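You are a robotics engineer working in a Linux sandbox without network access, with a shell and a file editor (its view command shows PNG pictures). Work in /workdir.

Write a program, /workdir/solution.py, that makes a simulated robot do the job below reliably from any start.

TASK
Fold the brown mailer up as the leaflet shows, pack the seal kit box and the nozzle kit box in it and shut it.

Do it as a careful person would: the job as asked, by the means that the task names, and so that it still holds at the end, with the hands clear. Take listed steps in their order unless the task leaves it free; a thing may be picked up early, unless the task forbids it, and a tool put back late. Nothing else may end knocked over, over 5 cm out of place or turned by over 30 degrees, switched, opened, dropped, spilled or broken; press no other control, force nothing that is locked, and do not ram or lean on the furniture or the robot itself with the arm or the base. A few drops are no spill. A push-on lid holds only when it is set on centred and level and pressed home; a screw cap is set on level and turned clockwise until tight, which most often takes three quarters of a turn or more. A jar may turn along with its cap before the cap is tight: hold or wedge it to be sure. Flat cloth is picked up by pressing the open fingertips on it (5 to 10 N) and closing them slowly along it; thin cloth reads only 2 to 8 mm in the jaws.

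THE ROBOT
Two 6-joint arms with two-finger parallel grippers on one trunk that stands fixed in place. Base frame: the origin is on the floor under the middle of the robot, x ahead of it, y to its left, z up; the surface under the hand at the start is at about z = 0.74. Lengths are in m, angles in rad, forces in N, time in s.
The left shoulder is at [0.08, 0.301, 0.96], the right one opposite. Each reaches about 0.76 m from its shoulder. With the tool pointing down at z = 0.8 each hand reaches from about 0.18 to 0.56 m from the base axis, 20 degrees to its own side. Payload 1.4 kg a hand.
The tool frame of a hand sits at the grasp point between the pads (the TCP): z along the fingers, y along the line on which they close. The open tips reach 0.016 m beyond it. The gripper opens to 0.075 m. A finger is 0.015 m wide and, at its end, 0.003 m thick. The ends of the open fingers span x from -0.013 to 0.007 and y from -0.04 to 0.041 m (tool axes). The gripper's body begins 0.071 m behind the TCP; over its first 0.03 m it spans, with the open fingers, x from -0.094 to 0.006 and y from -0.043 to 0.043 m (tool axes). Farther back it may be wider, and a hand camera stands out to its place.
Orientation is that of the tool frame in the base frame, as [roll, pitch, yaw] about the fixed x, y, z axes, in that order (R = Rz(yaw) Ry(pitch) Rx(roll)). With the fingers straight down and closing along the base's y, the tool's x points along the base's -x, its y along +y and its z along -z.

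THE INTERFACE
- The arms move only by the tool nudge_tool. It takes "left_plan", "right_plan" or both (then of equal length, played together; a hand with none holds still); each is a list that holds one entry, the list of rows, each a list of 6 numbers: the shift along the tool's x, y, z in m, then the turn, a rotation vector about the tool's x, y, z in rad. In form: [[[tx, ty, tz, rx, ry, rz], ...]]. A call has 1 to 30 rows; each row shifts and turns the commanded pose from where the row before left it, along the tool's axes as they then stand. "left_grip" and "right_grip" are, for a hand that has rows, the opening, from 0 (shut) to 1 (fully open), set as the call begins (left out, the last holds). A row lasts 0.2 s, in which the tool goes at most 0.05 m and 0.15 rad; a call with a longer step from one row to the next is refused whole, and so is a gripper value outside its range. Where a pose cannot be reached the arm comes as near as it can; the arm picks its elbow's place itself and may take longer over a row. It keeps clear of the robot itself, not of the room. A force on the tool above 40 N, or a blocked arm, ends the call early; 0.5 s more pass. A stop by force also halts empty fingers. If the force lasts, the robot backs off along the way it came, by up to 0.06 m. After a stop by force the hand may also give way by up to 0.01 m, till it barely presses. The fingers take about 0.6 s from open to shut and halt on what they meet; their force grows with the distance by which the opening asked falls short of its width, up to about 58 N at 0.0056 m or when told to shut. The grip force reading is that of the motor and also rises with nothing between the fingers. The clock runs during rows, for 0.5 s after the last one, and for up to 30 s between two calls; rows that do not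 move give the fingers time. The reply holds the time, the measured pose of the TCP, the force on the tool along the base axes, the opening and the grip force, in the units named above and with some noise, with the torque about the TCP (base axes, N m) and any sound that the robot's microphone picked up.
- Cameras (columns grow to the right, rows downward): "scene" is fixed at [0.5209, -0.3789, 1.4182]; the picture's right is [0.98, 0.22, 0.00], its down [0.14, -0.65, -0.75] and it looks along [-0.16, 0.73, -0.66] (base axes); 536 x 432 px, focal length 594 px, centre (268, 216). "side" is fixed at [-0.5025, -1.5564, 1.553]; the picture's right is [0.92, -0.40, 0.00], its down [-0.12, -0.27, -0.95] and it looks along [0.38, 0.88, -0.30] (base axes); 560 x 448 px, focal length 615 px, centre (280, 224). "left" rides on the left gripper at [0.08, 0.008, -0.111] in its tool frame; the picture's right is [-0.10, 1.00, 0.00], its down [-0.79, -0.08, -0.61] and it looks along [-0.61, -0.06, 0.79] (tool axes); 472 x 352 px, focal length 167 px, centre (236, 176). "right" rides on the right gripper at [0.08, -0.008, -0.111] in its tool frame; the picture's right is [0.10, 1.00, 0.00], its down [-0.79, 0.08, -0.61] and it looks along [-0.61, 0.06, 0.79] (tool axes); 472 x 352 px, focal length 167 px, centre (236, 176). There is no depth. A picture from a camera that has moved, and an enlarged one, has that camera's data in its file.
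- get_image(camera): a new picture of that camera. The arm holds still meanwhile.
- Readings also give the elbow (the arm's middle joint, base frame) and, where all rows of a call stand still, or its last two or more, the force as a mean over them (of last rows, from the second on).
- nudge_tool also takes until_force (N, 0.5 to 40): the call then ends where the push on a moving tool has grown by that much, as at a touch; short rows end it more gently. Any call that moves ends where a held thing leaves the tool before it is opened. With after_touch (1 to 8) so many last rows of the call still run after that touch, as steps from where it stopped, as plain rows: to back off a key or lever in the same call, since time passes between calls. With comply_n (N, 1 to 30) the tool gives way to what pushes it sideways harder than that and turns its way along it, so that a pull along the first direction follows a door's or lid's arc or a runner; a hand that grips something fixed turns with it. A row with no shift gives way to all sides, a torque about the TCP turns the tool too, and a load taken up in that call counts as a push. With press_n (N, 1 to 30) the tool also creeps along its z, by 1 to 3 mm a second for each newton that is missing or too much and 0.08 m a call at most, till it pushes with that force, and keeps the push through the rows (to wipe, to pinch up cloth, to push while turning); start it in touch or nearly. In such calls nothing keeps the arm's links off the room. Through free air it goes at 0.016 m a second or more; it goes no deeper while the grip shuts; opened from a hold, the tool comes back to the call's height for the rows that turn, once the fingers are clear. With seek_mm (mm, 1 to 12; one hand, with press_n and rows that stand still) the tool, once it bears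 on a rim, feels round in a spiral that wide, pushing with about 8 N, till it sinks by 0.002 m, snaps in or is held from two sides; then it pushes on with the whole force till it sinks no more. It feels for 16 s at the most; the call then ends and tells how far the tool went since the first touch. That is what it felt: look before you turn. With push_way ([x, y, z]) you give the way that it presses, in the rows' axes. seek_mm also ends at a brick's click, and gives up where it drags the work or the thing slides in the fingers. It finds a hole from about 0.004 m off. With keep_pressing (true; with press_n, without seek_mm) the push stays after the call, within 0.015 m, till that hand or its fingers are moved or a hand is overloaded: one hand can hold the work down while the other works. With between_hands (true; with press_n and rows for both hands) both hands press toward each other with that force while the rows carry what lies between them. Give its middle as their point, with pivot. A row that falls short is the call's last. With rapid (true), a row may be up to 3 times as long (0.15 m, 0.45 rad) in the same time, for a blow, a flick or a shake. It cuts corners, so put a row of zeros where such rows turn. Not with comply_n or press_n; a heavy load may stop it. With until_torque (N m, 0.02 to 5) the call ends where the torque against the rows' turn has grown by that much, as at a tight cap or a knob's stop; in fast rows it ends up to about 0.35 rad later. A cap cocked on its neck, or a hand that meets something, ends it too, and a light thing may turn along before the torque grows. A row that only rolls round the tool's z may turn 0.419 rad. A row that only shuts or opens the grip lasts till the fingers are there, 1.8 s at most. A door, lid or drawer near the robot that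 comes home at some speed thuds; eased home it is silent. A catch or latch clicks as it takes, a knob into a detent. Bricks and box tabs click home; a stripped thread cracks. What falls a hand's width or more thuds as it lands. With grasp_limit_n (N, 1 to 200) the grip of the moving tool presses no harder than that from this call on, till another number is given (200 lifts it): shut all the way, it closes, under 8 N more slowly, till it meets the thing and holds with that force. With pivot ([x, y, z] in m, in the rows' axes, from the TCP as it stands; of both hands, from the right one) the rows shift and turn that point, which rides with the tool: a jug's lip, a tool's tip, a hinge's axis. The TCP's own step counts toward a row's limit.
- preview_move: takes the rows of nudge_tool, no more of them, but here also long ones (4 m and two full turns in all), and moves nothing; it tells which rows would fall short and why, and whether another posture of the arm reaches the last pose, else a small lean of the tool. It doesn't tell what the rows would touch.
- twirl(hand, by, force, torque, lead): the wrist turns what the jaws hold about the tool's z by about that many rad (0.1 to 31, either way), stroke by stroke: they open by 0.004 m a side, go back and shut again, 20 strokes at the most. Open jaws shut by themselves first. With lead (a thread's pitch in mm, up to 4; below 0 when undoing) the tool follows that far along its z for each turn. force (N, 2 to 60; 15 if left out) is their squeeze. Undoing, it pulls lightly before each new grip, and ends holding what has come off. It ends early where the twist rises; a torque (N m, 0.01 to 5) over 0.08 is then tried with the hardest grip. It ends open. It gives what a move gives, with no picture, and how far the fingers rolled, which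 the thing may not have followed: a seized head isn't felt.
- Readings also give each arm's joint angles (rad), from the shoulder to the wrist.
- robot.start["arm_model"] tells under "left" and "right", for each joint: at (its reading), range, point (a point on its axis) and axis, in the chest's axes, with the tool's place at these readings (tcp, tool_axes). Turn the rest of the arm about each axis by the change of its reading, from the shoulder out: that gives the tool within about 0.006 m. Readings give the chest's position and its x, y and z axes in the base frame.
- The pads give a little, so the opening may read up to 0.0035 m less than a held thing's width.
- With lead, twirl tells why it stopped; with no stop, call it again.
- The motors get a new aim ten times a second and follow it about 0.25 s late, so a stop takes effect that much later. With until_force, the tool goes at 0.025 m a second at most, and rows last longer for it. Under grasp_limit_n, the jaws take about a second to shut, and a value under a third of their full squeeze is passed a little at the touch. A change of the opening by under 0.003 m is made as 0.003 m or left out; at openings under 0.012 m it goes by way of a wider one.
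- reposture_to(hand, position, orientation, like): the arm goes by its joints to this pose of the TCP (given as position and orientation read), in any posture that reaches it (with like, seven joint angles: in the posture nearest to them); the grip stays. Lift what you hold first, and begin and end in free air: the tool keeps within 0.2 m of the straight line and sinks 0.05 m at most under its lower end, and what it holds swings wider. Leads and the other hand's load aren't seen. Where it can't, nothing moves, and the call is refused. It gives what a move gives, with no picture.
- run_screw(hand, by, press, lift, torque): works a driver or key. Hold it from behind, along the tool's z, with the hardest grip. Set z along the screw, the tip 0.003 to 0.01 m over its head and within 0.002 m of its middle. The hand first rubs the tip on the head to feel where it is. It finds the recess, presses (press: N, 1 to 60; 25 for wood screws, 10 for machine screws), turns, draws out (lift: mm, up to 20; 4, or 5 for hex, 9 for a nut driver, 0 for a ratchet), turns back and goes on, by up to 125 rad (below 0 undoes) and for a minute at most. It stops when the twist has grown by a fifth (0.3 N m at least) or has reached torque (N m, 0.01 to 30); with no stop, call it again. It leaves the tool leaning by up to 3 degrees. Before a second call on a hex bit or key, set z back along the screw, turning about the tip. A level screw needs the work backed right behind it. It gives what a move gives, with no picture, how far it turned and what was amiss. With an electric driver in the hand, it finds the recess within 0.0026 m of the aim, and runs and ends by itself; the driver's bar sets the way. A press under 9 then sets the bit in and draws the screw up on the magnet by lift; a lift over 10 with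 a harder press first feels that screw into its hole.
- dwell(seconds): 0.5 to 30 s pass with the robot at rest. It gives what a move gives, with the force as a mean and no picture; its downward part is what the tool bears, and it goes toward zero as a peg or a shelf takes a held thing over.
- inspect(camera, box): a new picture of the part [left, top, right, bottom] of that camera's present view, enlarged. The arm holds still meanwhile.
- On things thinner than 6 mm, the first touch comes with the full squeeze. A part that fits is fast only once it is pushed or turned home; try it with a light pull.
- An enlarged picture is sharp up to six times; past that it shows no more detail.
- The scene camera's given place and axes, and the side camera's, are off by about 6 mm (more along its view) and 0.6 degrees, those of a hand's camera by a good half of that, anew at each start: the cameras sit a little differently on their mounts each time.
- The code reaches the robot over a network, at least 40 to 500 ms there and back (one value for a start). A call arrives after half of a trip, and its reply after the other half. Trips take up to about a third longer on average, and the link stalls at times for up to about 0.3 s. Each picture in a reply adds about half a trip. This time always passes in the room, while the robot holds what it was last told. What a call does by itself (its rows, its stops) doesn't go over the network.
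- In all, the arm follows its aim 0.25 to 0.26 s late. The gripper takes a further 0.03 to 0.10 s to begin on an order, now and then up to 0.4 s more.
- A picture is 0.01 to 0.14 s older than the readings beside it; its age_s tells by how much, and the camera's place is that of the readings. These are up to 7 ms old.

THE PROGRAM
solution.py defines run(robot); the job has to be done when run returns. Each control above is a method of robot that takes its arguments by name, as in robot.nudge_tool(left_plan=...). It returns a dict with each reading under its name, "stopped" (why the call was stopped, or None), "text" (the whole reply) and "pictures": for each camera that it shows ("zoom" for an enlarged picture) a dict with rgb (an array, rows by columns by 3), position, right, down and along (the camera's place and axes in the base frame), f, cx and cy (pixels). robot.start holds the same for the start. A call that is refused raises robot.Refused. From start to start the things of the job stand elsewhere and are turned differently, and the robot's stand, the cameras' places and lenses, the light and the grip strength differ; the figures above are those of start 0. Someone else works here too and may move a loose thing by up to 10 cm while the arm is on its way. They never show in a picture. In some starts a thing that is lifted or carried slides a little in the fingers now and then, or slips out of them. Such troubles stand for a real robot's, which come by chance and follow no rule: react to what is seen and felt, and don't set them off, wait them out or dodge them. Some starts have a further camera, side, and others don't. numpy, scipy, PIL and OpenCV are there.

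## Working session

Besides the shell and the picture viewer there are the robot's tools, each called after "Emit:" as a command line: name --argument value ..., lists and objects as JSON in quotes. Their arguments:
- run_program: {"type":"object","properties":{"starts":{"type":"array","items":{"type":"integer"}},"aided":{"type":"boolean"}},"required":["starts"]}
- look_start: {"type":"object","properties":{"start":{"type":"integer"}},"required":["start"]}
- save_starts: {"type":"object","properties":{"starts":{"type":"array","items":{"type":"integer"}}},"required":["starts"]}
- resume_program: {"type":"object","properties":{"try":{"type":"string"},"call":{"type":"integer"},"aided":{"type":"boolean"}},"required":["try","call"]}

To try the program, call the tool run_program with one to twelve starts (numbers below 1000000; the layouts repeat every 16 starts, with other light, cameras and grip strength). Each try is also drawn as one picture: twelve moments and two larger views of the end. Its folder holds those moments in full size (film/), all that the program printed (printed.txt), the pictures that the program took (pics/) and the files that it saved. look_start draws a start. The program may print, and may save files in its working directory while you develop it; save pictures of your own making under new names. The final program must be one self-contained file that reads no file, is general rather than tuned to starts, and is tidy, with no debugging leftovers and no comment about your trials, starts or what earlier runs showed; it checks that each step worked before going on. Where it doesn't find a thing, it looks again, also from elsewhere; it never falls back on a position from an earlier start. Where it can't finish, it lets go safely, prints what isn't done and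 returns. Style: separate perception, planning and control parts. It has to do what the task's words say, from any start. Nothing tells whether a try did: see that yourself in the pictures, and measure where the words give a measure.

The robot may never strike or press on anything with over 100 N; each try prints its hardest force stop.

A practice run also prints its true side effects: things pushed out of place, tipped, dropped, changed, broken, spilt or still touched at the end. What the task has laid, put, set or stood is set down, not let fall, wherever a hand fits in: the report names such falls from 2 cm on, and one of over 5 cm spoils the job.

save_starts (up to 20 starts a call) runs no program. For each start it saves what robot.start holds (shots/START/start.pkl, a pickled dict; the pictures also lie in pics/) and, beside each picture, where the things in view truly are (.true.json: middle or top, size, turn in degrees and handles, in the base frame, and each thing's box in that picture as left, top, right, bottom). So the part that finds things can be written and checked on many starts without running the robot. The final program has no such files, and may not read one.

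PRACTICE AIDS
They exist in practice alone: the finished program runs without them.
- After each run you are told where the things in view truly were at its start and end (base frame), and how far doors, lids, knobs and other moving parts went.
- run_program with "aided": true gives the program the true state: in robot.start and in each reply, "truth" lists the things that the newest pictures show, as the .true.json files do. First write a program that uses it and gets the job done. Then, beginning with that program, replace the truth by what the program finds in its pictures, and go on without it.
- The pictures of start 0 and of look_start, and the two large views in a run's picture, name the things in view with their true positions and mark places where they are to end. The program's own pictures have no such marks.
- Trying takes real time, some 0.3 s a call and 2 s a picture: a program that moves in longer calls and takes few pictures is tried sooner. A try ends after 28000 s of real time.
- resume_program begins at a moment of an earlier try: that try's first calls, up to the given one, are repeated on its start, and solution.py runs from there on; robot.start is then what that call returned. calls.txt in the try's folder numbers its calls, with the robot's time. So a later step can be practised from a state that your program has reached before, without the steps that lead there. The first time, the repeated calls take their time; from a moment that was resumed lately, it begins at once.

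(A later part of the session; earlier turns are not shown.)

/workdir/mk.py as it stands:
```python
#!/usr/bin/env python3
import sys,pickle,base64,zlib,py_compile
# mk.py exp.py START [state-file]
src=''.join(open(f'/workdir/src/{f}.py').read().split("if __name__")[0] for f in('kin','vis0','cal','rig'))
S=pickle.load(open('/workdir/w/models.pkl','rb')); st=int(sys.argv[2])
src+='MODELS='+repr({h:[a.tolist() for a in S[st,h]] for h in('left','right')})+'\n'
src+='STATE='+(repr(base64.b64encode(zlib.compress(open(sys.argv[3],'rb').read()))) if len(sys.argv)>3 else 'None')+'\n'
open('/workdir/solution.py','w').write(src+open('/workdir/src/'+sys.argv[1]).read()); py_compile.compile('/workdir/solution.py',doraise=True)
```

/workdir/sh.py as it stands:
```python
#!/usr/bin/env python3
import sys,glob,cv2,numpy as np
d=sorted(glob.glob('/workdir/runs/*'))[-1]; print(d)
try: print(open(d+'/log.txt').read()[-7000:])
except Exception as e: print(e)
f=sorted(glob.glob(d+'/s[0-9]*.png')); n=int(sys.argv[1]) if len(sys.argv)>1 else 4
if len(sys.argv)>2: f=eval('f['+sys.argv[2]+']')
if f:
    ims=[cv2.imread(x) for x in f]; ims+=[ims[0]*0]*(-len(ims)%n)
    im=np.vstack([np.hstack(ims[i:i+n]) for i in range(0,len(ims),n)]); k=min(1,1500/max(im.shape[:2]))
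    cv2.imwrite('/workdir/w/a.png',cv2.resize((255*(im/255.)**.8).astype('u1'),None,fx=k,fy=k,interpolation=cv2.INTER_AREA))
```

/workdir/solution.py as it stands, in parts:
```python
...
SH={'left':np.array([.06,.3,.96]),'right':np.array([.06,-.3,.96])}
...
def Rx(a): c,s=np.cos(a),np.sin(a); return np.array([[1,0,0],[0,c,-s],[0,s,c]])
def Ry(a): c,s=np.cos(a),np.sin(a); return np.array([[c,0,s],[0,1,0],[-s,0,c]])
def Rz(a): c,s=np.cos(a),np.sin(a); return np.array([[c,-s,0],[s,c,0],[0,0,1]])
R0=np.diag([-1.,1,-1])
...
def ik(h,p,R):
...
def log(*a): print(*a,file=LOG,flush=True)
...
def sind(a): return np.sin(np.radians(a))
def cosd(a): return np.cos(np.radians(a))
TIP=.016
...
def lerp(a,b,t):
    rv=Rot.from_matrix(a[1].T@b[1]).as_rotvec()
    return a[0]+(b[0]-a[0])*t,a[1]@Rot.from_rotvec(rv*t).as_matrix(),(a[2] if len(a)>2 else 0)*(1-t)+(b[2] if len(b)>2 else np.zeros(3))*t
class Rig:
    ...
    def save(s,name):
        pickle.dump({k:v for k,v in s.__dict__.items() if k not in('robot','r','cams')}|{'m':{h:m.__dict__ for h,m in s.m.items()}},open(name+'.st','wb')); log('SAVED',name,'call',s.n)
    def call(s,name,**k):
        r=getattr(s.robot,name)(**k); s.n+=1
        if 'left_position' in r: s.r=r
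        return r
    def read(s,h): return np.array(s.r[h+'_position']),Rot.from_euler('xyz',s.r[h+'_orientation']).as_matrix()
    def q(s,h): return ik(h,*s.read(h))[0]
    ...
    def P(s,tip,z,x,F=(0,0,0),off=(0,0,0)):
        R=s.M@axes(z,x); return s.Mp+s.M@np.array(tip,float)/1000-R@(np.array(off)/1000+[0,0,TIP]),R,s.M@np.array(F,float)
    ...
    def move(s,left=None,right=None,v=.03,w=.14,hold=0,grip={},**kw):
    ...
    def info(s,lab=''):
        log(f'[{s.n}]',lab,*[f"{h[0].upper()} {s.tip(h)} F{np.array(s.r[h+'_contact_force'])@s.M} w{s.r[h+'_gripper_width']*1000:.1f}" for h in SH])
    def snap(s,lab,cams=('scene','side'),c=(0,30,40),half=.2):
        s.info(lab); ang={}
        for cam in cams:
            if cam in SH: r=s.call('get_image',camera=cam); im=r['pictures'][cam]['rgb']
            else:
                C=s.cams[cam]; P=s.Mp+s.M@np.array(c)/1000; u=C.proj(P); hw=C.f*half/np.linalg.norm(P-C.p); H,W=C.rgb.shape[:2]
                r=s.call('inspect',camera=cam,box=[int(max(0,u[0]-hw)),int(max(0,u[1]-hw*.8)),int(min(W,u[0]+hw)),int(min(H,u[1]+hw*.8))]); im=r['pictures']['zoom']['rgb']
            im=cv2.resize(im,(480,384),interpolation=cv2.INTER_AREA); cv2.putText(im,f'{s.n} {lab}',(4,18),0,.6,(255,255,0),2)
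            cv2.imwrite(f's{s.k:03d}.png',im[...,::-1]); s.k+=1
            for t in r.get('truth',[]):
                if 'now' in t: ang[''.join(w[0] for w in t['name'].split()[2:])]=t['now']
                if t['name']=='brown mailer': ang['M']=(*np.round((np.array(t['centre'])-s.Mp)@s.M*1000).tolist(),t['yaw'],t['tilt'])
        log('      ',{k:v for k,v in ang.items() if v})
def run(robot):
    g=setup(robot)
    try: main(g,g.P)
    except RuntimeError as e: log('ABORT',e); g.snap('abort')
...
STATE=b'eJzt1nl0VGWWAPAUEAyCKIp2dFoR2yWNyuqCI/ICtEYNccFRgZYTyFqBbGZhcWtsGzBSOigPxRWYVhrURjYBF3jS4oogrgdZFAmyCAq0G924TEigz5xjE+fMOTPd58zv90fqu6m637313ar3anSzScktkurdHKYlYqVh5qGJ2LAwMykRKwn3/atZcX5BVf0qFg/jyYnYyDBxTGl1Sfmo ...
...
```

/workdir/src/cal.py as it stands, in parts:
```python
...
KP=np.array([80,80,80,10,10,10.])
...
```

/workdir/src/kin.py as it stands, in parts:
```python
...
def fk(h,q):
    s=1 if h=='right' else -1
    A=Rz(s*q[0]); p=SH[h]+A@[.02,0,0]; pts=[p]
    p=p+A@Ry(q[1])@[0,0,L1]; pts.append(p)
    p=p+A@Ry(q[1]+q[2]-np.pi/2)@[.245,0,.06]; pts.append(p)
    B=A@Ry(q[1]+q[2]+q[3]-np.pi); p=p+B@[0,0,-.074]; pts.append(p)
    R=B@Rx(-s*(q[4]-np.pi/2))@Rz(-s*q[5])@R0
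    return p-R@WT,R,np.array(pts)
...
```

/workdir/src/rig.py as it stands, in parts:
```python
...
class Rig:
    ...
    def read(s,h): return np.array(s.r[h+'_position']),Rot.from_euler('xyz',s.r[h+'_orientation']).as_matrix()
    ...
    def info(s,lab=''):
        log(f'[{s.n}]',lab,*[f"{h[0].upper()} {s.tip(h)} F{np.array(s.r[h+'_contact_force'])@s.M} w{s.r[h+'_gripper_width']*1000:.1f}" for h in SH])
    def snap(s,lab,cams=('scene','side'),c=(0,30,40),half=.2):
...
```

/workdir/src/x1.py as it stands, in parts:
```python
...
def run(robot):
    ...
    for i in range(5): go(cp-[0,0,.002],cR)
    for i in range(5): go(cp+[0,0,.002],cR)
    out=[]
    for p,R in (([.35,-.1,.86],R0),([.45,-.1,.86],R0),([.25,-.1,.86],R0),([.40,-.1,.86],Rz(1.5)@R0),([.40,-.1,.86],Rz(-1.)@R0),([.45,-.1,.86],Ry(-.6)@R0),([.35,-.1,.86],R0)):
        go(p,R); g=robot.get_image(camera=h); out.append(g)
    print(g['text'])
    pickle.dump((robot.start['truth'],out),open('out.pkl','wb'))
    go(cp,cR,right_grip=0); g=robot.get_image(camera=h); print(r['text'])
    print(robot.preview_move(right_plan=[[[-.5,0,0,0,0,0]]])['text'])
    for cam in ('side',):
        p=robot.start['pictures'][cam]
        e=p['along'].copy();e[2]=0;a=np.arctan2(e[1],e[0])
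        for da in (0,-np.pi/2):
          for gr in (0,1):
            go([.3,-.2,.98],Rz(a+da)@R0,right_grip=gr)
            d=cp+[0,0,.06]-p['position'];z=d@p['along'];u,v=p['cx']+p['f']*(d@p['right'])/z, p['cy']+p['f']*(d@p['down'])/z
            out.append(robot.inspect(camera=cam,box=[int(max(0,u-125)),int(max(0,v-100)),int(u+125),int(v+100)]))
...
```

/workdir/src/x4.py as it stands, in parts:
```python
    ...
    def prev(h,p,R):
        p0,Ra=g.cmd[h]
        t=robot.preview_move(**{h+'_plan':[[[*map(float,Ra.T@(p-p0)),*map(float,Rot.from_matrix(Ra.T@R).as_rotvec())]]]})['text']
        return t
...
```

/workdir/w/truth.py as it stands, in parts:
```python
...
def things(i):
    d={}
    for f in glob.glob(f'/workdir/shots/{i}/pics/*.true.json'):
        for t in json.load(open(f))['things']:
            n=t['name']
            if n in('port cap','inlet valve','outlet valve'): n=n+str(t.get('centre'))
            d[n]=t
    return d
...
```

Emit:
resume_program --try "runs/006_start9" --call 10 --aided true

```text
start 9: the program ran to its end; ended at 15 s after 2 calls; force stops 0; side effects: spares mailer is still touched; picture: runs/010_start9/film.png
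truly, at the start (base frame, m): brown mailer middle [0.389, -0.088, 0.741], turned -99.0 degrees; seal kit box middle [0.572, 0.161, 0.75], turned -174.0 degrees; brown mailer inside top [0.393, -0.089, 0.743], turned -99.0 degrees; nozzle kit box middle [0.255, -0.316, 0.75], turned -52.0 degrees; brown mailer right wall top middle [0.365, -0.241, 0.741], turned to -0.0 degrees (shut 90.0, open 0.0); brown mailer right inner wall middle [0.36, -0.275, 0.741], turned to -0.0 degrees (shut 90.0, open 0.0); brown mailer right front ear middle [0.292, -0.182, 0.741], turned to -0.0 degrees (shut 90.0, open 0.0); brown mailer right outer wall middle [0.371, -0.207, 0.741], turned to -0.0 degrees (shut 90.0, open 0.0); brown mailer right back ear middle [0.453, -0.207, 0.741], turned to 0.0 degrees (shut 90.0, open 0.0); brown mailer front wall middle [0.308, -0.075, 0.741], turned to 0.0 degrees (shut 90.0, open 0.0); inlet valve middle [0.182, -0.37, 0.753], turned -135.0 degrees; inlet valve middle [0.224, -0.412, 0.753], turned -110.0 degrees; brown mailer back wall middle [0.471, -0.101, 0.741], turned to -0.0 degrees (shut 90.0, open 0.0); inlet valve middle [0.267, -0.455, 0.753], turned -85.0 degrees; brown mailer right lid wing middle [0.536, -0.213, 0.741], turned to 0.0 degrees (shut 90.0, open 0.0); brown mailer left front ear middle [0.325, 0.031, 0.741], turned to -0.0 degrees (shut 90.0, open 0.0)
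truly, at the end (base frame, m): brown mailer middle [0.389, -0.088, 0.741], turned -99.0 degrees; seal kit box middle [0.572, 0.161, 0.75], turned -174.0 degrees; brown mailer inside top [0.393, -0.089, 0.743], turned -99.0 degrees; nozzle kit box middle [0.255, -0.316, 0.75], turned -52.0 degrees; brown mailer left outer wall middle [0.408, 0.03, 0.741], turned to 0.0 degrees (shut 90.0, open 0.0); brown mailer front wall middle [0.308, -0.075, 0.741], turned to 0.0 degrees (shut 90.0, open 0.0); brown mailer left back ear middle [0.487, 0.005, 0.741], turned to 0.0 degrees (shut 90.0, open 0.0); brown mailer right front ear middle [0.292, -0.182, 0.742], turned to -0.0 degrees (shut 90.0, open 0.0); brown mailer back wall middle [0.471, -0.101, 0.741], turned to 0.0 degrees (shut 90.0, open 0.0); brown mailer left wall top middle [0.413, 0.065, 0.741], turned to -0.0 degrees (shut 90.0, open 0.0); brown mailer left front ear middle [0.325, 0.031, 0.741], turned to 0.0 degrees (shut 90.0, open 0.0); brown mailer left inner wall middle [0.419, 0.098, 0.742], turned to -0.0 degrees (shut 90.0, open 0.0); brown mailer left lid wing middle [0.567, -0.015, 0.741], turned to 0.0 degrees (shut 90.0, open 0.0); brown mailer right outer wall middle [0.371, -0.207, 0.741], turned to -0.0 degrees (shut 90.0, open 0.0); brown mailer lid middle [0.552, -0.114, 0.742], turned to -0.0 degrees (shut 90.0, open 0.0); brown mailer right wall top middle [0.365, -0.241, 0.742], turned to -0.0 degrees (shut 90.0, open 0.0)
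truly, parts that move: brown mailer right wall top turns from 90 (shut) to 0 (open) degrees: -0 at the start, -0 to -0 on the way, -0 at the end; brown mailer right inner wall turns from 90 (shut) to 0 (open) degrees: -0 at the start, -0 to -0 on the way, -0 at the end; brown mailer right front ear turns from 90 (shut) to 0 (open) degrees: -0 at the start, -0 to -0 on the way, -0 at the end; brown mailer right outer wall turns from 90 (shut) to 0 (open) degrees: -0 at the start, -0 to -0 on the way, -0 at the end; brown mailer right back ear turns from 90 (shut) to 0 (open) degrees: 0 at the start, 0 to 0 on the way, 0 at the end; brown mailer front wall turns from 90 (shut) to 0 (open) degrees: 0 at the start, 0 to 0 on the way, 0 at the end; brown mailer back wall turns from 90 (shut) to 0 (open) degrees: -0 at the start, -0 to -0 on the way, 0 at the end; brown mailer right lid wing turns from 90 (shut) to 0 (open) degrees: 0 at the start, 0 to 0 on the way, 0 at the end
```

```bash
cd /workdir; ./sh.py 6
```

```text
/workdir/runs/010_start9
UNREACHABLE left 0 [0.7 1.5 0.2 1.4 1.4 0.6]
ABORT reach
[10] abort L [-58.6  20.8   3.3] F[0.2 0.1 4.6] w0.0 R [  46.2 -124.9    0. ] F[ 0.2 -0.6  4.4] w0.0
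       {'M': (0.0, 0.0, 1.0, -99.0, 0)}
```

View /workdir/w/a.png

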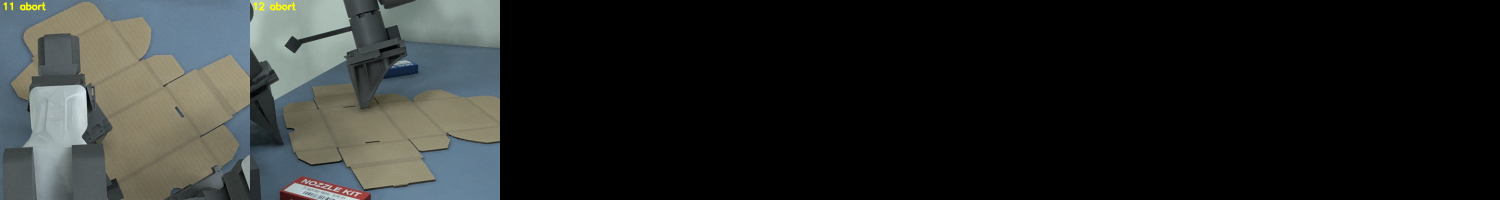

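```bash
cd /workdir
cat > src/x5.py <<'E'
import re
def main(g,P):
    rng=np.random.default_rng(0); out=[]
    g.move(left=[(np.array([.3,.3,.95]),R0)],right=[(np.array([.3,-.3,.95]),R0)],grip={'left':0,'right':0})
    def rows(h,poses):
        p0,Ra=g.cmd[h]; o=[]
        for p,R in poses:
            o.append([*map(float,Ra.T@(p-p0)),*map(float,Rot.from_matrix(Ra.T@R).as_rotvec())]); p0,Ra=p,R
        return [o]
    def rnd(h,p):
        a=np.arctan2(*(p-SH[h])[1::-1])
        return Rz(a)@Ry(rng.uniform(-1.3,.6))@Rx(rng.uniform(-1,1))@Rz(rng.uniform(-1.9,1.9))@R0
    def ok(h,poses):
        pr=g.cmd[h]
        return all(ik(h,*lerp(pr,poses[0],t)[:2])[1]>.05 for t in np.linspace(0,1,12)) and all(ik(h,*x)[1]>.05 for x in poses[::3]+poses[-1:])
    while len(out)<200:
        h=('left','right')[len(out)%2]; s=1 if h=='left' else -1
        p=np.array([.36,s*rng.uniform(-.1,.3),rng.uniform(.75,.9)]); R=rnd(h,p)
        ps=[(p-[.008*i,0,0],R) for i in range(29)]
        while len(ps)>12 and not ok(h,ps): ps=ps[:-3]
        if not ok(h,ps): continue
        out.append(({h:ps},robot_prev(g,{h+'_plan':rows(h,ps)})))
    for gr in (0,1):
      g.move(left=[g.goal['left']],right=[g.goal['right']],grip={'left':gr,'right':gr},hold=4); n0=len(out)
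      while len(out)<n0+170:
        c=np.array([rng.uniform(.3,.45),rng.uniform(-.05,.05),.8]); d={}
        for h,s in(('left',1),('right',-1)):
            p=c+rng.uniform(-.06,.06,3); R=rnd(h,p); d[h]=[(p+[0,s*(.15-.005*i),0],R) for i in range(30)]
        if not all(ok(h,d[h]) for h in d): continue
        out.append((d,robot_prev(g,{h+'_plan':rows(h,d[h]) for h in d}),gr))
    pickle.dump((g.cmd,out),open('out.pkl','wb'))
def robot_prev(g,k):
    try: return g.robot.preview_move(**k)['text']
    except g.robot.Refused as e: return 'REF '+str(e)
E
./mk.py x5.py 9
```

```text
(no output)
```

Emit:
run_program --starts '[9]' --aided true

```text
start 9: the program ran to its end; ended at 65 s after 543 calls; force stops 0; side effects: none; picture: runs/011_start9/film.png
truly, at the start (base frame, m): brown mailer middle [0.389, -0.088, 0.741], turned -99.0 degrees; seal kit box middle [0.572, 0.161, 0.75], turned -174.0 degrees; brown mailer inside top [0.393, -0.089, 0.743], turned -99.0 degrees; nozzle kit box middle [0.255, -0.316, 0.75], turned -52.0 degrees; brown mailer right wall top middle [0.365, -0.241, 0.741], turned to -0.0 degrees (shut 90.0, open 0.0); brown mailer right inner wall middle [0.36, -0.275, 0.741], turned to -0.0 degrees (shut 90.0, open 0.0); brown mailer right front ear middle [0.292, -0.182, 0.741], turned to -0.0 degrees (shut 90.0, open 0.0); brown mailer right outer wall middle [0.371, -0.207, 0.741], turned to -0.0 degrees (shut 90.0, open 0.0); brown mailer right back ear middle [0.453, -0.207, 0.741], turned to 0.0 degrees (shut 90.0, open 0.0); brown mailer front wall middle [0.308, -0.075, 0.741], turned to 0.0 degrees (shut 90.0, open 0.0); inlet valve middle [0.182, -0.37, 0.753], turned -135.0 degrees; inlet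 valve middle [0.224, -0.412, 0.753], turned -110.0 degrees; brown mailer back wall middle [0.471, -0.101, 0.741], turned to -0.0 degrees (shut 90.0, open 0.0); inlet valve middle [0.267, -0.455, 0.753], turned -85.0 degrees; brown mailer right lid wing middle [0.536, -0.213, 0.741], turned to 0.0 degrees (shut 90.0, open 0.0); brown mailer left front ear middle [0.325, 0.031, 0.741], turned to -0.0 degrees (shut 90.0, open 0.0)
truly, at the end (base frame, m): brown mailer middle [0.389, -0.088, 0.741], turned -99.0 degrees; seal kit box middle [0.572, 0.161, 0.75], turned -174.0 degrees; brown mailer inside top [0.393, -0.089, 0.743], turned -99.0 degrees; nozzle kit box middle [0.255, -0.316, 0.75], turned -52.0 degrees; brown mailer right inner wall middle [0.36, -0.275, 0.741], turned to -0.0 degrees (shut 90.0, open 0.0); brown mailer right wall top middle [0.365, -0.241, 0.741], turned to -0.0 degrees (shut 90.0, open 0.0); inlet valve middle [0.224, -0.412, 0.753], turned -110.0 degrees; brown mailer right outer wall middle [0.371, -0.207, 0.741], turned to -0.0 degrees (shut 90.0, open 0.0); inlet valve middle [0.182, -0.37, 0.753], turned -135.0 degrees; brown mailer right front ear middle [0.292, -0.182, 0.741], turned to -0.0 degrees (shut 90.0, open 0.0); inlet valve middle [0.267, -0.455, 0.753], turned -85.0 degrees; brown mailer right back ear middle [0.453, -0.207, 0.741], turned to 0.0 degrees (shut 90.0, open 0.0); brown mailer front wall middle [0.308, -0.075, 0.741], turned to 0.0 degrees (shut 90.0, open 0.0); brown mailer left inner wall middle [0.419, 0.098, 0.741], turned to -0.0 degrees (shut 90.0, open 0.0); brown mailer right lid wing middle [0.536, -0.213, 0.741], turned to 0.0 degrees (shut 90.0, open 0.0); brown mailer left wall top middle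 [0.413, 0.065, 0.741], turned to -0.0 degrees (shut 90.0, open 0.0)
truly, parts that move: brown mailer right wall top turns from 90 (shut) to 0 (open) degrees: -0 at the start, -0 to -0 on the way, -0 at the end; brown mailer right inner wall turns from 90 (shut) to 0 (open) degrees: -0 at the start, -0 to -0 on the way, -0 at the end; brown mailer right front ear turns from 90 (shut) to 0 (open) degrees: -0 at the start, -0 to -0 on the way, -0 at the end; brown mailer right outer wall turns from 90 (shut) to 0 (open) degrees: -0 at the start, -0 to -0 on the way, -0 at the end; brown mailer right back ear turns from 90 (shut) to 0 (open) degrees: 0 at the start, 0 to 0 on the way, 0 at the end; brown mailer front wall turns from 90 (shut) to 0 (open) degrees: 0 at the start, 0 to 0 on the way, 0 at the end; brown mailer back wall turns from 90 (shut) to 0 (open) degrees: -0 at the start, -0 to -0 on the way, -0 at the end; brown mailer right lid wing turns from 90 (shut) to 0 (open) degrees: 0 at the start, 0 to 0 on the way, 0 at the end
```

```bash
cd /workdir; cp $(ls -d runs/* | tail -1)/out.pkl w/prev.pkl; python3 -c "
import pickle
c,o=pickle.load(open('w/prev.pkl','rb'))
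for k in o[:6]+o[200:208]: print(k[1][:420])
"
```

```text
left hand would fall short: row 12, 13, 14, 15, 16, 17, 18, 19, 20, 21, 22, 23, 24, 25, 26, 27, 28, 29 (row 12: the arm would meet the robot's body; short by 0.008 m and 0.0 rad; no clear posture reaches the last pose from here)
right hand would fall short: row 25, 26, 27, 28, 29 (row 25: the arm would meet the robot's body; short by 0.008 m and 0.0 rad; no clear posture reaches the last pose from here)
left hand would fall short: row 27, 28, 29 (row 27: the arm would meet the robot's body; short by 0.006 m and 0.0 rad; no clear posture reaches the last pose from here; it does with the tool turned by [-0.052, 0.175, -0.192] rad about the base axes)
every row is in reach
left hand would fall short: row 13, 14, 15, 16, 17, 18, 19, 20, 21, 22, 23, 24, 25, 26, 27, 28, 29 (row 13: the arm would meet the robot's body; short by 0.006 m and 0.0 rad; no clear posture reaches the last pose from here)
right hand would fall short: row 23, 24, 25, 26, 27, 28, 29 (row 23: the arm would meet the robot's body; short by 0.008 m and 0.0 rad; no clear posture reaches the last pose from here)
right hand would fall short: row 1, 2, 3, 4, 5, 6, 7, 8, 9, 10, 11, 12, 13, 14, 15, 16, 17, 18, 19, 20, 21, 22, 23, 24, 25, 26, 27, 28, 29, 30 (row 1: the arm would meet the robot's body; short by 0.081 m and 0.332 rad; another posture of the arm reaches the last pose)
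every row is in reach
every row is in reach
left hand would fall short: row 15 (row 15: the arm would meet the other arm; short by 0.003 m and 0.0 rad; another posture of the arm reaches the last pose)
left hand would fall short: row 1, 2, 3, 4, 5, 6, 7, 8, 9, 10, 11, 12, 13, 14, 15, 16, 17, 18, 19, 20, 21, 22 (row 1: the arm would meet the robot's body; short by 0.01 m and 0.052 rad; no clear posture reaches the last pose from here; it does with the tool turned by [-0.07, 0.192, -0.175] rad about the base axes)
every row is in reach
every row is in reach
every row is in reach
```

```bash
cd /workdir; cat > src/geom.py <<'E'
from scipy.spatial import cKDTree
def _box(lo,hi,st=8):
    g=np.stack(np.meshgrid(*[np.linspace(a,b,max(2,int((b-a)/st)+1)) for a,b in zip(lo,hi)],indexing='ij'),-1).reshape(-1,3)
    return g[(np.isclose(g,lo)|np.isclose(g,hi)).any(1)]
def _cyl(a,b,r,st=8):
    a=np.array(a,float);b=np.array(b,float); d=b-a; L=np.linalg.norm(d); u=np.cross(d,[.3,.5,.7]); u/=np.linalg.norm(u); v=np.cross(d/L,u); o=[]
    for t in np.linspace(0,1,int(L/st)+2):
        for rr in ([r] if 0<t<1 else np.arange(r,0,-st)):
            o+=[a+d*t+rr*(u*np.cos(k)+v*np.sin(k)) for k in np.linspace(0,2*np.pi,int(6.3*rr/st)+3)[:-1]]
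    return np.array(o)
def _finger():
    o=[]
    for z in np.r_[np.arange(16,-20,-2.5),np.arange(-21,-72,-5)]:
        xb=np.interp(-z,[-16,30,47,57,71],[-6,-44,-63,-94,-94]); t=np.interp(-z,[-16,15,66],[2.3,7.5,21])
        for x in np.linspace(6.3,xb,int((6.3-xb)/4)+2): o+=[(x,0,z),(x,t,z)]
        for y in np.linspace(0,t,int(t/4)+2): o+=[(6.3,y,z),(xb,y,z)]
    return np.array(o)
FING=_finger()
BODY=np.vstack([_box((-94,-43,-101),(6,43,-71)),_cyl((-44,0,-100),(-44,0,-195),29),_box((-94,-10,-130),(-73,10,-100))])
CAMP=np.vstack([_box((72,-14,-134),(102,14,-104)),_cyl((-15,0,-125),(80,0,-119),5)])
def hand_pts(h,w):
    return {'f':np.vstack([FING+[0,w*500,0],(FING+[0,w*500,0])*[1,-1,1]])/1000,'b':BODY/1000,'c':(CAMP+[0,8 if h=='left' else -8,0])/1000}
WRIST=np.vstack([_cyl((8,0,0),(70,0,0),29),_box((20,-30,0),(50,30,74)),_cyl((0,-35,74),(0,35,74),32)])/1000
FORE=np.vstack([_cyl((0,-40,0),(0,40,0),40),_cyl((50,0,58),(245,0,60),27),_cyl((0,0,0),(60,0,58),35)])/1000
UPPER=_cyl((0,0,0),(0,0,264),36,12)/1000
def arm_pts(h,p,R,w):
    q=ik(h,p,R)[0]; s=1 if h=='right' else -1; _,_,pts=fk(h,q); A=Rz(s*q[0]); B=A@Ry(q[1]+q[2]+q[3]-np.pi)
    d={k:p+v@R.T for k,v in hand_pts(h,w).items()}
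    d['w']=pts[3]+WRIST@B.T; d['fo']=pts[1]+FORE@(A@Ry(q[1]+q[2]-np.pi/2)).T; d['u']=pts[0]+UPPER@(A@Ry(q[1])).T
    return d
E
cat > w/t8.py <<'E'
import pickle,sys,re
for f in('kin','vis0','cal','geom'): exec(open(f'src/{f}.py').read().split("if __name__")[0])
np.set_printoptions(precision=3,suppress=True,linewidth=220)
c,out=pickle.load(open('w/prev.pkl','rb'))
import matplotlib
E
cat > w/t8.py <<'E'
import pickle,sys,re
for f in('kin','vis0','cal','geom'): exec(open(f'src/{f}.py').read().split("if __name__")[0])
np.set_printoptions(precision=3,suppress=True,linewidth=220)
c,out=pickle.load(open('w/prev.pkl','rb'))
def boxd(P,lo,hi):
    d=np.maximum(lo-P,P-hi); return np.linalg.norm(np.maximum(d,0),axis=1)+np.minimum(d.max(1),0)
B=[];free=[]
for o in out[:200]:
    (h,ps),=o[0].items(); m=re.search(r"\(row (\d+): the arm would meet the robot's body; short by ([\d.]+)",o[1])
    if m and int(m[1])>1:
        p,R=ps[int(m[1])-1]; B.append(arm_pts(h,p+[float(m[2]),0,0],R,0))
    elif 'every' in o[1]: free.append(arm_pts(h,*ps[-1],0))
keys=['f','b','c','w','fo']
def dist(x,d,keys): return [boxd(d[k],np.array([-.1,-.5,x[2]]),np.array([x[0],.5,x[1]])).min() for k in keys]
for ks in (keys,['f','b','w','fo']):
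    r=least_squares(lambda x:np.array([min(dist(x,d,ks))-x[3] for d in B])*1000,[.12,.89,.83,.02],loss='cauchy',f_scale=3,x_scale=.01); print(ks,r.x,len(B),np.percentile(r.fun,[0,5,25,50,75,95,100]))
    import collections; by=collections.defaultdict(list)
    for d in B: v=dist(r.x,d,ks); by[ks[np.argmin(v)]].append(min(v))
    print({k:(len(v),np.percentile(v,[0,25,50,75,100])) for k,v in by.items()}); print('free',np.sort([min(dist(r.x,d,ks)) for d in free])[:10])
by=collections.defaultdict(list)
for o in out[200:]:
    ms=[int(a) for a in re.findall(r"\(row (\d+): the arm would meet the other arm",o[1])]
    if not ms or min(ms)<2 or 'body' in o[1]: continue
    i=min(ms)-1; A={h:arm_pts(h,*o[0][h][i],o[2]*.075) for h in SH}
    T={k:cKDTree(v) for k,v in A['left'].items()}
    D={(a,b):T[a].query(v)[0].min() for a in T for b,v in A['right'].items()}
    k=min(D,key=D.get); by[tuple(sorted(k))].append(D[k])
for k,v in by.items(): print(k,len(v),np.percentile(v,[0,25,50,75,100]))
E
python3 w/t8.py
```

```text
['f', 'b', 'c', 'w', 'fo'] [ 0.264  0.964 -0.393 -0.104] 163 [-40.19   -8.958  -3.291  -0.136   3.358   9.177  49.421]
{'c': (54, array([-0.144, -0.109, -0.107, -0.104, -0.08 ])), 'f': (51, array([-0.117, -0.101, -0.1  , -0.099, -0.054])), 'b': (57, array([-0.116, -0.106, -0.105, -0.102, -0.085])), 'w': (1, array([-0.102, -0.102, -0.102, -0.102, -0.102]))}
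free [-0.129 -0.114 -0.111 -0.108 -0.107 -0.104 -0.103 -0.102 -0.102 -0.102]
['f', 'b', 'w', 'fo'] [ 0.237  0.935 -0.393 -0.074] 163 [-16.4    -9.39   -2.444   1.121  25.743  63.797  91.867]
{'w': (5, array([-0.074, -0.063, -0.04 , -0.018,  0.018])), 'f': (61, array([-0.09 , -0.073, -0.072, -0.07 , -0.019])), 'b': (97, array([-0.089, -0.078, -0.074, -0.037,  0.015]))}
free [-0.079 -0.079 -0.074 -0.074 -0.074 -0.073 -0.073 -0.072 -0.072 -0.071]
('b', 'b') 12 [0.    0.001 0.002 0.011 0.019]
('c', 'w') 7 [0.001 0.002 0.003 0.008 0.016]
('b', 'w') 7 [0.001 0.002 0.004 0.009 0.018]
('f', 'f') 9 [0.    0.    0.    0.001 0.022]
('b', 'f') 7 [0.    0.001 0.001 0.002 0.009]
('f', 'w') 4 [0.014 0.021 0.023 0.024 0.024]
('b', 'c') 1 [0.005 0.005 0.005 0.005 0.005]
('w', 'w') 2 [0.018 0.019 0.02  0.021 0.022]
```

```bash
cd /workdir; python3 - <<'E'
s=open('w/t8.py').read()
s=s[:s.index('by=collections.defaultdict(list)\nfor o in out[200:]')]
s=s.replace("for ks in (keys,['f','b','w','fo']):","for ks in (keys,):").replace("-x[3] for d in B])*1000,[.12,.89,.83,.02]","-x[3] for d in B]+[x[3]-.01])*1000,[.15,.86,.78,.01],bounds=([0,.8,.6,.0099],[.3,.95,.85,.0101])")
exec(s)
E
cat > dry.py <<'E'
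#!/usr/bin/env python3
"""kinematic dry run of solution.py: reach, body and arm-arm clearance"""
import sys,pickle,os,json
os.chdir('/tmp'); exec(open('/workdir/solution.py').read()); exec(open('/workdir/src/geom.py').read())
sys.path.insert(0,'/workdir/w'); import truth
def boxd(P,lo,hi):
    d=np.maximum(lo-P,P-hi); return np.linalg.norm(np.maximum(d,0),axis=1)+np.minimum(d.max(1),0)
class Fake:
    Refused=Exception
    def __init__(s,st):
        s.start=pickle.load(open(f'/workdir/shots/{st}/start.pkl','rb')); s.start['truth']=list(truth.things(st).values()); s.w={h:.075 for h in SH}
        s.c={h:(np.array(s.start[h+'_position']),Rot.from_euler('xyz',s.start[h+'_orientation']).as_matrix()) for h in SH}; s.n=0
        if STATE:
            d=pickle.loads(zlib.decompress(base64.b64decode(STATE))); s.c=dict(d['cmd']); s.n=d['n']; s.w=d.get('gw',{h:0 for h in SH}); s.start.update(s.rep())
    def rep(s):
        r={'stopped':None,'text':'','pictures':{k:{'rgb':np.zeros((10,10,3),'u1')} for k in('zoom','left','right','scene','side')}}
        for h in SH: r.update({h+'_position':s.c[h][0],h+'_orientation':Rot.from_matrix(s.c[h][1]).as_euler('xyz'),h+'_contact_force':[0,0,0],h+'_moment':[0,0,0],h+'_gripper_width':s.w[h]})
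        return r
    def nudge_tool(s,**k):
        s.n+=1; worst={}
        for h in SH:
            if h+'_grip' in k: s.w[h]=k[h+'_grip']*.075
        N=len((k.get('left_plan') or k.get('right_plan'))[0])
        for i in range(N):
            for h in SH:
                if h+'_plan' in k:
                    row=np.array(k[h+'_plan'][0][i]); p,R=s.c[h]; s.c[h]=(p+R@row[:3],R@Rot.from_rotvec(row[3:]).as_matrix())
            if i%2 and i<N-1: continue
            A={h:arm_pts(h,*s.c[h],s.w[h]) for h in SH}
            for h in SH:
                for kk in('f','b','c','w'):
                    worst[h,kk,'body']=min(worst.get((h,kk,'body'),1),boxd(A[h][kk],np.array([-.1,-.5,.6]),np.array([.15,.5,.853])).min())
                    if kk!='f': worst[h,kk,'table']=min(worst.get((h,kk,'table'),1),A[h][kk][:,2].min()-.74)
            T=cKDTree(np.vstack([A['left'][x] for x in('b','c','w','fo','f')]))
            for kk in('b','c','w','fo','f'): worst['R',kk,'L']=min(worst.get(('R',kk,'L'),1),T.query(A['right'][kk],distance_upper_bound=.03)[0].min())
        bad={'-'.join(k):round(float(v)*1000) for k,v in worst.items() if v<.016}
        if bad: print('call',s.n,bad)
        return s.rep()
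    def __getattr__(s,n):
        def f(**k): s.n+=1; return s.rep()
        return f
run(Fake(int(sys.argv[1])))
print(''.join(l for l in open('/tmp/log.txt') if 'UNREACH' in l or 'ABORT' in l),'dry done')
E
chmod +x dry.py
cat > src/x3.py <<'E'
def main(g,P):
    XL=(0,-1,0); ZL=(0,-.1,-1); XL=(-0,1,0)
    ZL=(0,0,-1); XL=(0,-1,0)
    ZL=(0,.3,-1)
    g.move(left=[P((-35,-10,40),ZL,XL)],right=[P((-35,-150,40),(-.5,.2,-1),(1,0,0))],grip={'left':1})
E
cat > src/x3.py <<'E'
def main(g,P):
    ZL=(.5,0,-1); XL=(-1,0,0)
    g.move(left=[P((-10,0,30),ZL,XL)],right=[P((20,-135,40),(0,.3,-1),(1,0,0))],grip={'left':1})
    g.move(left=[P((-10,0,3),ZL,XL),P((-10,0,3),ZL,XL,(0,0,-18))],v=.01,hold=2); g.info('held')
    g.save('held')
    for tilt,push in ((20,4),):
        Z=(0,sind(tilt),-cosd(tilt))
        g.move(right=[P((20,-122,15),Z,(1,0,0))])
        g.move(right=[P((20,-122,0),Z,(1,0,0),(0,0,-2))],v=.006,hold=1); g.info('table')
        g.move(right=[P((20,-116,0),Z,(1,0,0),(0,0,-1)),P((20,-116,0),Z,(1,0,0),(0,push,-1))],v=.003,hold=2)
        g.snap(f't{tilt}',('side',),c=(25,-110,10),half=.05)
        for z in (2,4,7,10,15):
            g.move(right=[P((20,-116,z),Z,(1,0,0),(0,push,0))],v=.002,hold=1); g.snap(f'z{z}',('side',),c=(25,-110,10),half=.05)
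E
./mk.py x3.py 9 runs/006_start9/down.st; ./dry.py 9
```

```text
['f', 'b', 'c', 'w', 'fo'] [0.152 0.852 0.795 0.01 ] 163 [-13.764  -8.645  -4.186   0.048   3.067   9.841  61.693]
{'c': (56, array([-0.001,  0.004,  0.006,  0.009,  0.072])), 'f': (43, array([0.008, 0.012, 0.013, 0.015, 0.054])), 'b': (63, array([-0.004,  0.006,  0.009,  0.012,  0.046])), 'w': (1, array([0.014, 0.014, 0.014, 0.014, 0.014]))}
free [-0.002  0.006  0.007  0.008  0.01   0.011  0.011  0.011  0.012  0.012]
call 12 {'left-b-table': 14}
call 13 {'left-b-table': 14}
call 14 {'left-b-table': 14}
call 15 {'left-b-table': 14, 'R-f-L': 10}
call 17 {'left-b-table': 14, 'R-f-L': 9}
call 19 {'left-b-table': 14, 'R-f-L': 9}
call 21 {'left-b-table': 14, 'R-f-L': 8}
call 23 {'left-b-table': 14, 'R-f-L': 8}
call 25 {'left-b-table': 14, 'R-f-L': 7}
 dry done
```

Emit:
resume_program --try "runs/006_start9" --call 10 --aided true

```text
start 9: the program ran to its end; ended at 32 s after 16 calls; force stops 0; side effects: spares mailer is still touched; picture: runs/012_start9/film.png
truly, at the start (base frame, m): brown mailer middle [0.389, -0.088, 0.741], turned -99.0 degrees; seal kit box middle [0.572, 0.161, 0.75], turned -174.0 degrees; brown mailer inside top [0.393, -0.089, 0.743], turned -99.0 degrees; nozzle kit box middle [0.255, -0.316, 0.75], turned -52.0 degrees; brown mailer right wall top middle [0.365, -0.241, 0.741], turned to -0.0 degrees (shut 90.0, open 0.0); brown mailer right inner wall middle [0.36, -0.275, 0.741], turned to -0.0 degrees (shut 90.0, open 0.0); brown mailer right front ear middle [0.292, -0.182, 0.741], turned to -0.0 degrees (shut 90.0, open 0.0); brown mailer right outer wall middle [0.371, -0.207, 0.741], turned to -0.0 degrees (shut 90.0, open 0.0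); brown mailer right back ear middle [0.453, -0.207, 0.741], turned to 0.0 degrees (shut 90.0, open 0.0); brown mailer front wall middle [0.308, -0.075, 0.741], turned to 0.0 degrees (shut 90.0, open 0.0); inlet valve middle [0.182, -0.37, 0.753], turned -135.0 degrees; inlet valve middle [0.224, -0.412, 0.753], turned -110.0 degrees; brown mailer back wall middle [0.471, -0.101, 0.741], turned to -0.0 degrees (shut 90.0, open 0.0); inlet valve middle [0.267, -0.455, 0.753], turned -85.0 degrees; brown mailer right lid wing middle [0.536, -0.213, 0.741], turned to 0.0 degrees (shut 90.0, open 0.0); brown mailer left front ear middle [0.325, 0.031, 0.741], turned to -0.0 degrees (shut 90.0, open 0.0)
truly, at the end (base frame, m): brown mailer middle [0.395, -0.084, 0.741], turned -100.0 degrees; seal kit box middle [0.572, 0.161, 0.75], turned -174.0 degrees; brown mailer inside top [0.399, -0.085, 0.743], turned -100.0 degrees; nozzle kit box middle [0.255, -0.316, 0.75], turned -52.0 degrees; brown mailer front wall middle [0.314, -0.069, 0.742], turned to 0.1 degrees (shut 90.0, open 0.0); brown mailer back wall middle [0.477, -0.099, 0.741], turned to 0.0 degrees (shut 90.0, open 0.0); brown mailer right front ear middle [0.296, -0.175, 0.742], turned to 0.0 degrees (shut 90.0, open 0.0); brown mailer left outer wall middle [0.417, 0.034, 0.741], turned to 0.0 degrees (shut 90.0, open 0.0); brown mailer left front ear middle [0.334, 0.036, 0.742], turned to 0.0 degrees (shut 90.0, open 0.0); brown mailer left back ear middle [0.495, 0.007, 0.742], turned to 0.0 degrees (shut 90.0, open 0.0); brown mailer right outer wall middle [0.374, -0.202, 0.742], turned to 0.0 degrees (shut 90.0, open 0.0); brown mailer left wall top middle [0.423, 0.068, 0.742], turned to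 -0.0 degrees (shut 90.0, open 0.0); brown mailer right back ear middle [0.456, -0.205, 0.742], turned to 0.0 degrees (shut 90.0, open 0.0); brown mailer right wall top middle [0.367, -0.237, 0.742], turned to -0.0 degrees (shut 90.0, open 0.0); brown mailer lid middle [0.557, -0.114, 0.742], turned to -0.0 degrees (shut 90.0, open 0.0); brown mailer left inner wall middle [0.429, 0.101, 0.742], turned to -0.0 degrees (shut 90.0, open 0.0)
truly, parts that move: brown mailer right wall top turns from 90 (shut) to 0 (open) degrees: -0 at the start, -0 to -0 on the way, -0 at the end; brown mailer right inner wall turns from 90 (shut) to 0 (open) degrees: -0 at the start, -0 to -0 on the way, -0 at the end; brown mailer right front ear turns from 90 (shut) to 0 (open) degrees: -0 at the start, -0 to -0 on the way, 0 at the end; brown mailer right outer wall turns from 90 (shut) to 0 (open) degrees: -0 at the start, -0 to -0 on the way, 0 at the end; brown mailer right back ear turns from 90 (shut) to 0 (open) degrees: 0 at the start, 0 to 0 on the way, 0 at the end; brown mailer front wall turns from 90 (shut) to 0 (open) degrees: 0 at the start, 0 to 0.1 on the way, 0.1 at the end; brown mailer back wall turns from 90 (shut) to 0 (open) degrees: -0 at the start, -0 to -0 on the way, 0 at the end; brown mailer right lid wing turns from 90 (shut) to 0 (open) degrees: 0 at the start, 0 to 0 on the way, 0 at the end
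```

```bash
cd /workdir; ./sh.py 6
```

```text
/workdir/runs/012_start9
[12] held L [-13.9  -2.9   1.2] F[-0.1  0.9 16.7] w74.7 R [  21.3 -135.1   37.5] F[ 0.5  0.3 -0.5] w0.0
SAVED held call 12
[14] table L [-13.9  -2.9   1.2] F[ 0.5 -0.1 18.5] w74.7 R [  21.4 -122.4   -0.3] F[ 2.5 -1.3  3. ] w0.0
[15] t20 L [-13.9  -2.9   1.1] F[-1.5 -0.4 17.7] w74.7 R [ 14.1 -99.6   6.5] F[1.4 0.  0.3] w0.0
       {'M': (-5.0, 5.0, 1.0, -100.0, 0), 'fw': 0.1}
[17] z2 L [-13.9  -2.9   1.1] F[ 0.3  0.6 18.4] w74.7 R [ 14.3 -98.4   7.2] F[-1.3 -0.1 -0.5] w0.0
       {'M': (-5.0, 5.0, 1.0, -100.0, 0), 'fw': 0.1}
[19] z4 L [-13.9  -2.9   1.1] F[-0.   0.2 17.5] w74.7 R [ 15.1 -98.9   8.7] F[-0.2 -0.  -0.4] w0.0
       {'M': (-5.0, 5.0, 1.0, -100.0, 0), 'fw': 0.1}
[21] z7 L [-13.9  -2.9   1.1] F[ 0.1 -0.9 17.9] w74.7 R [ 15.2 -99.   11. ] F[-1.6  0.4 -0.7] w0.0
       {'M': (-5.0, 5.0, 1.0, -100.0, 0), 'fw': 0.1}
[23] z10 L [-13.9  -2.9   1.1] F[-0.2  0.4 18.3] w74.7 R [ 15.7 -98.8  14.5] F[-0.6 -1.  -0.5] w0.0
       {'M': (-5.0, 5.0, 1.0, -100.0, 0), 'fw': 0.1}
[25] z15 L [-13.9  -2.9   1.1] F[-0.   0.2 17.9] w74.7 R [ 16.4 -99.3  19. ] F[-0.8 -0.7 -2.1] w0.0
       {'M': (-5.0, 5.0, 1.0, -100.0, 0), 'fw': 0.1}
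```

View /workdir/w/a.png

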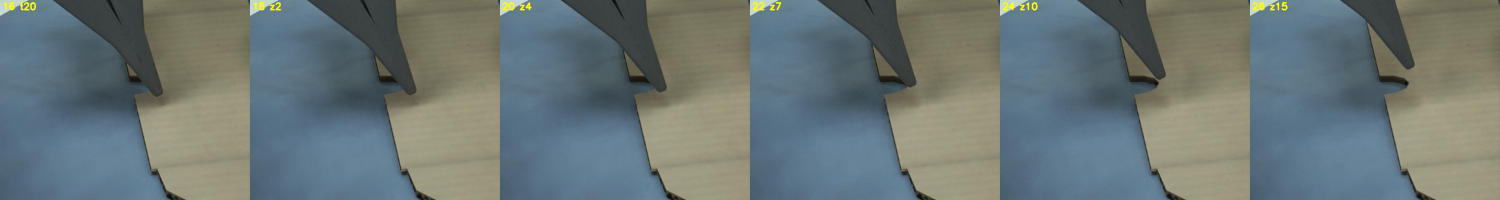

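```bash
cd /workdir; cat > src/x3.py <<'E'
def main(g,P):
    ZL=(.5,0,-1); XL=(-1,0,0)
    g.move(left=[P((-20,20,120),ZL,XL)],right=[P((30,-135,120),(0,.3,-1),(1,0,0))],grip={'left':1,'right':0})
    g.move(left=[P((25,15,20),ZL,XL)])
    g.move(left=[P((25,15,2),ZL,XL)],v=.005)
    g.move(left=[P((25,15,2),ZL,XL,(0,0,-20))],v=.01,hold=2); g.snap('held',('side',))
    g.save('held')
    for tilt,push in ((25,4),(5,4),(25,8)):
        Z=(0,sind(tilt),-cosd(tilt)); X=(1,0,0)
        g.move(right=[P((30,-125,25),Z,X),P((30,-122,8),Z,X)])
        g.move(right=[P((30,-122,0),Z,X,(0,0,-2))],v=.006,hold=1)
        g.move(right=[P((30,-114,0),Z,X,(0,1.5,-1.5)),P((30,-114,0),Z,X,(0,push,-1.5))],v=.003,hold=2)
        g.snap(f't{tilt}',('side',),c=(30,-110,5),half=.04)
        for z in (2,5,9,14):
            g.move(right=[P((30,-114,z),Z,X,(0,push,-1))],v=.002,hold=1); g.snap(f'z{z}',('side',),c=(30,-110,5),half=.04)
        g.move(right=[P((30,-125,14),Z,X)])
E
./mk.py x3.py 9; ./dry.py 9 | tail -3; sed -i "s/log(f'\[{s.n}\]',lab,\*\[/log(f'[{s.n}]',lab,*[/" src/rig.py
```

```text
call 42 {'left-b-table': -3, 'left-c-table': 11, 'R-f-L': 1}
call 44 {'left-b-table': -3, 'left-c-table': 11, 'R-f-L': 12}
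 dry done
```

Emit:
run_program --starts '[9]' --aided true

```text
start 9: the program ran to its end; ended at 6 s after 4 calls; force stops 0; side effects: none; picture: runs/013_start9/film.png
truly, at the start (base frame, m): brown mailer middle [0.389, -0.088, 0.741], turned -99.0 degrees; seal kit box middle [0.572, 0.161, 0.75], turned -174.0 degrees; brown mailer inside top [0.393, -0.089, 0.743], turned -99.0 degrees; nozzle kit box middle [0.255, -0.316, 0.75], turned -52.0 degrees; brown mailer right wall top middle [0.365, -0.241, 0.741], turned to -0.0 degrees (shut 90.0, open 0.0); brown mailer right inner wall middle [0.36, -0.275, 0.741], turned to -0.0 degrees (shut 90.0, open 0.0); brown mailer right front ear middle [0.292, -0.182, 0.741], turned to -0.0 degrees (shut 90.0, open 0.0); brown mailer right outer wall middle [0.371, -0.207, 0.741], turned to -0.0 degrees (shut 90.0, open 0.0); brown mailer right back ear middle [0.453, -0.207, 0.741], turned to 0.0 degrees (shut 90.0, open 0.0); brown mailer front wall middle [0.308, -0.075, 0.741], turned to 0.0 degrees (shut 90.0, open 0.0); inlet valve middle [0.182, -0.37, 0.753], turned -135.0 degrees; inlet valve middle [0.224, -0.412, 0.753], turned -110.0 degrees; brown mailer back wall middle [0.471, -0.101, 0.741], turned to -0.0 degrees (shut 90.0, open 0.0); inlet valve middle [0.267, -0.455, 0.753], turned -85.0 degrees; brown mailer right lid wing middle [0.536, -0.213, 0.741], turned to 0.0 degrees (shut 90.0, open 0.0); brown mailer left front ear middle [0.325, 0.031, 0.741], turned to -0.0 degrees (shut 90.0, open 0.0)
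truly, at the end (base frame, m): brown mailer middle [0.389, -0.088, 0.741], turned -99.0 degrees; seal kit box middle [0.572, 0.161, 0.75], turned -174.0 degrees; brown mailer inside top [0.393, -0.089, 0.743], turned -99.0 degrees; nozzle kit box middle [0.255, -0.316, 0.75], turned -52.0 degrees; brown mailer back wall middle [0.471, -0.101, 0.741], turned to -0.0 degrees (shut 90.0, open 0.0); brown mailer front wall middle [0.308, -0.075, 0.741], turned to 0.0 degrees (shut 90.0, open 0.0); brown mailer right outer wall middle [0.371, -0.207, 0.741], turned to -0.0 degrees (shut 90.0, open 0.0); brown mailer right back ear middle [0.453, -0.207, 0.741], turned to 0.0 degrees (shut 90.0, open 0.0); brown mailer left outer wall middle [0.408, 0.03, 0.741], turned to -0.0 degrees (shut 90.0, open 0.0); brown mailer right front ear middle [0.292, -0.182, 0.741], turned to -0.0 degrees (shut 90.0, open 0.0); brown mailer left back ear middle [0.487, 0.005, 0.741], turned to 0.0 degrees (shut 90.0, open 0.0); brown mailer right wall top middle [0.365, -0.241, 0.741], turned to -0.0 degrees (shut 90.0, open 0.0); brown mailer lid middle [0.552, -0.114, 0.741], turned to -0.0 degrees (shut 90.0, open 0.0); brown mailer left front ear middle [0.325, 0.031, 0.741], turned to -0.0 degrees (shut 90.0, open 0.0); brown mailer left wall top middle [0.413, 0.065, 0.741], turned to -0.0 degrees (shut 90.0, open 0.0); brown mailer right lid wing middle [0.536, -0.213, 0.741], turned to 0.0 degrees (shut 90.0, open 0.0)
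truly, parts that move: brown mailer right wall top turns from 90 (shut) to 0 (open) degrees: -0 at the start, -0 to -0 on the way, -0 at the end; brown mailer right inner wall turns from 90 (shut) to 0 (open) degrees: -0 at the start, -0 to -0 on the way, -0 at the end; brown mailer right front ear turns from 90 (shut) to 0 (open) degrees: -0 at the start, -0 to -0 on the way, -0 at the end; brown mailer right outer wall turns from 90 (shut) to 0 (open) degrees: -0 at the start, -0 to -0 on the way, -0 at the end; brown mailer right back ear turns from 90 (shut) to 0 (open) degrees: 0 at the start, 0 to 0 on the way, 0 at the end; brown mailer front wall turns from 90 (shut) to 0 (open) degrees: 0 at the start, 0 to 0 on the way, 0 at the end; brown mailer back wall turns from 90 (shut) to 0 (open) degrees: -0 at the start, -0 to -0 on the way, -0 at the end; brown mailer right lid wing turns from 90 (shut) to 0 (open) degrees: 0 at the start, 0 to 0 on the way, 0 at the end
```

```bash
cd /workdir; ./sh.py 5 1: | sed 's/L \[.*R \[/R [/'
```

```text
/workdir/runs/013_start9
   ! ['left hand out of reach, approached as far as the arm can: row 4 (row 4: the arm would meet the other arm; short by 0.009 m and 0.0 rad)']
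ABORT short
[2] abort R [  30.9 -134.5  121.5] F[1.  0.2 0.4] w0.0
       {'M': (0.0, 0.0, 1.0, -99.0, 0)}
```

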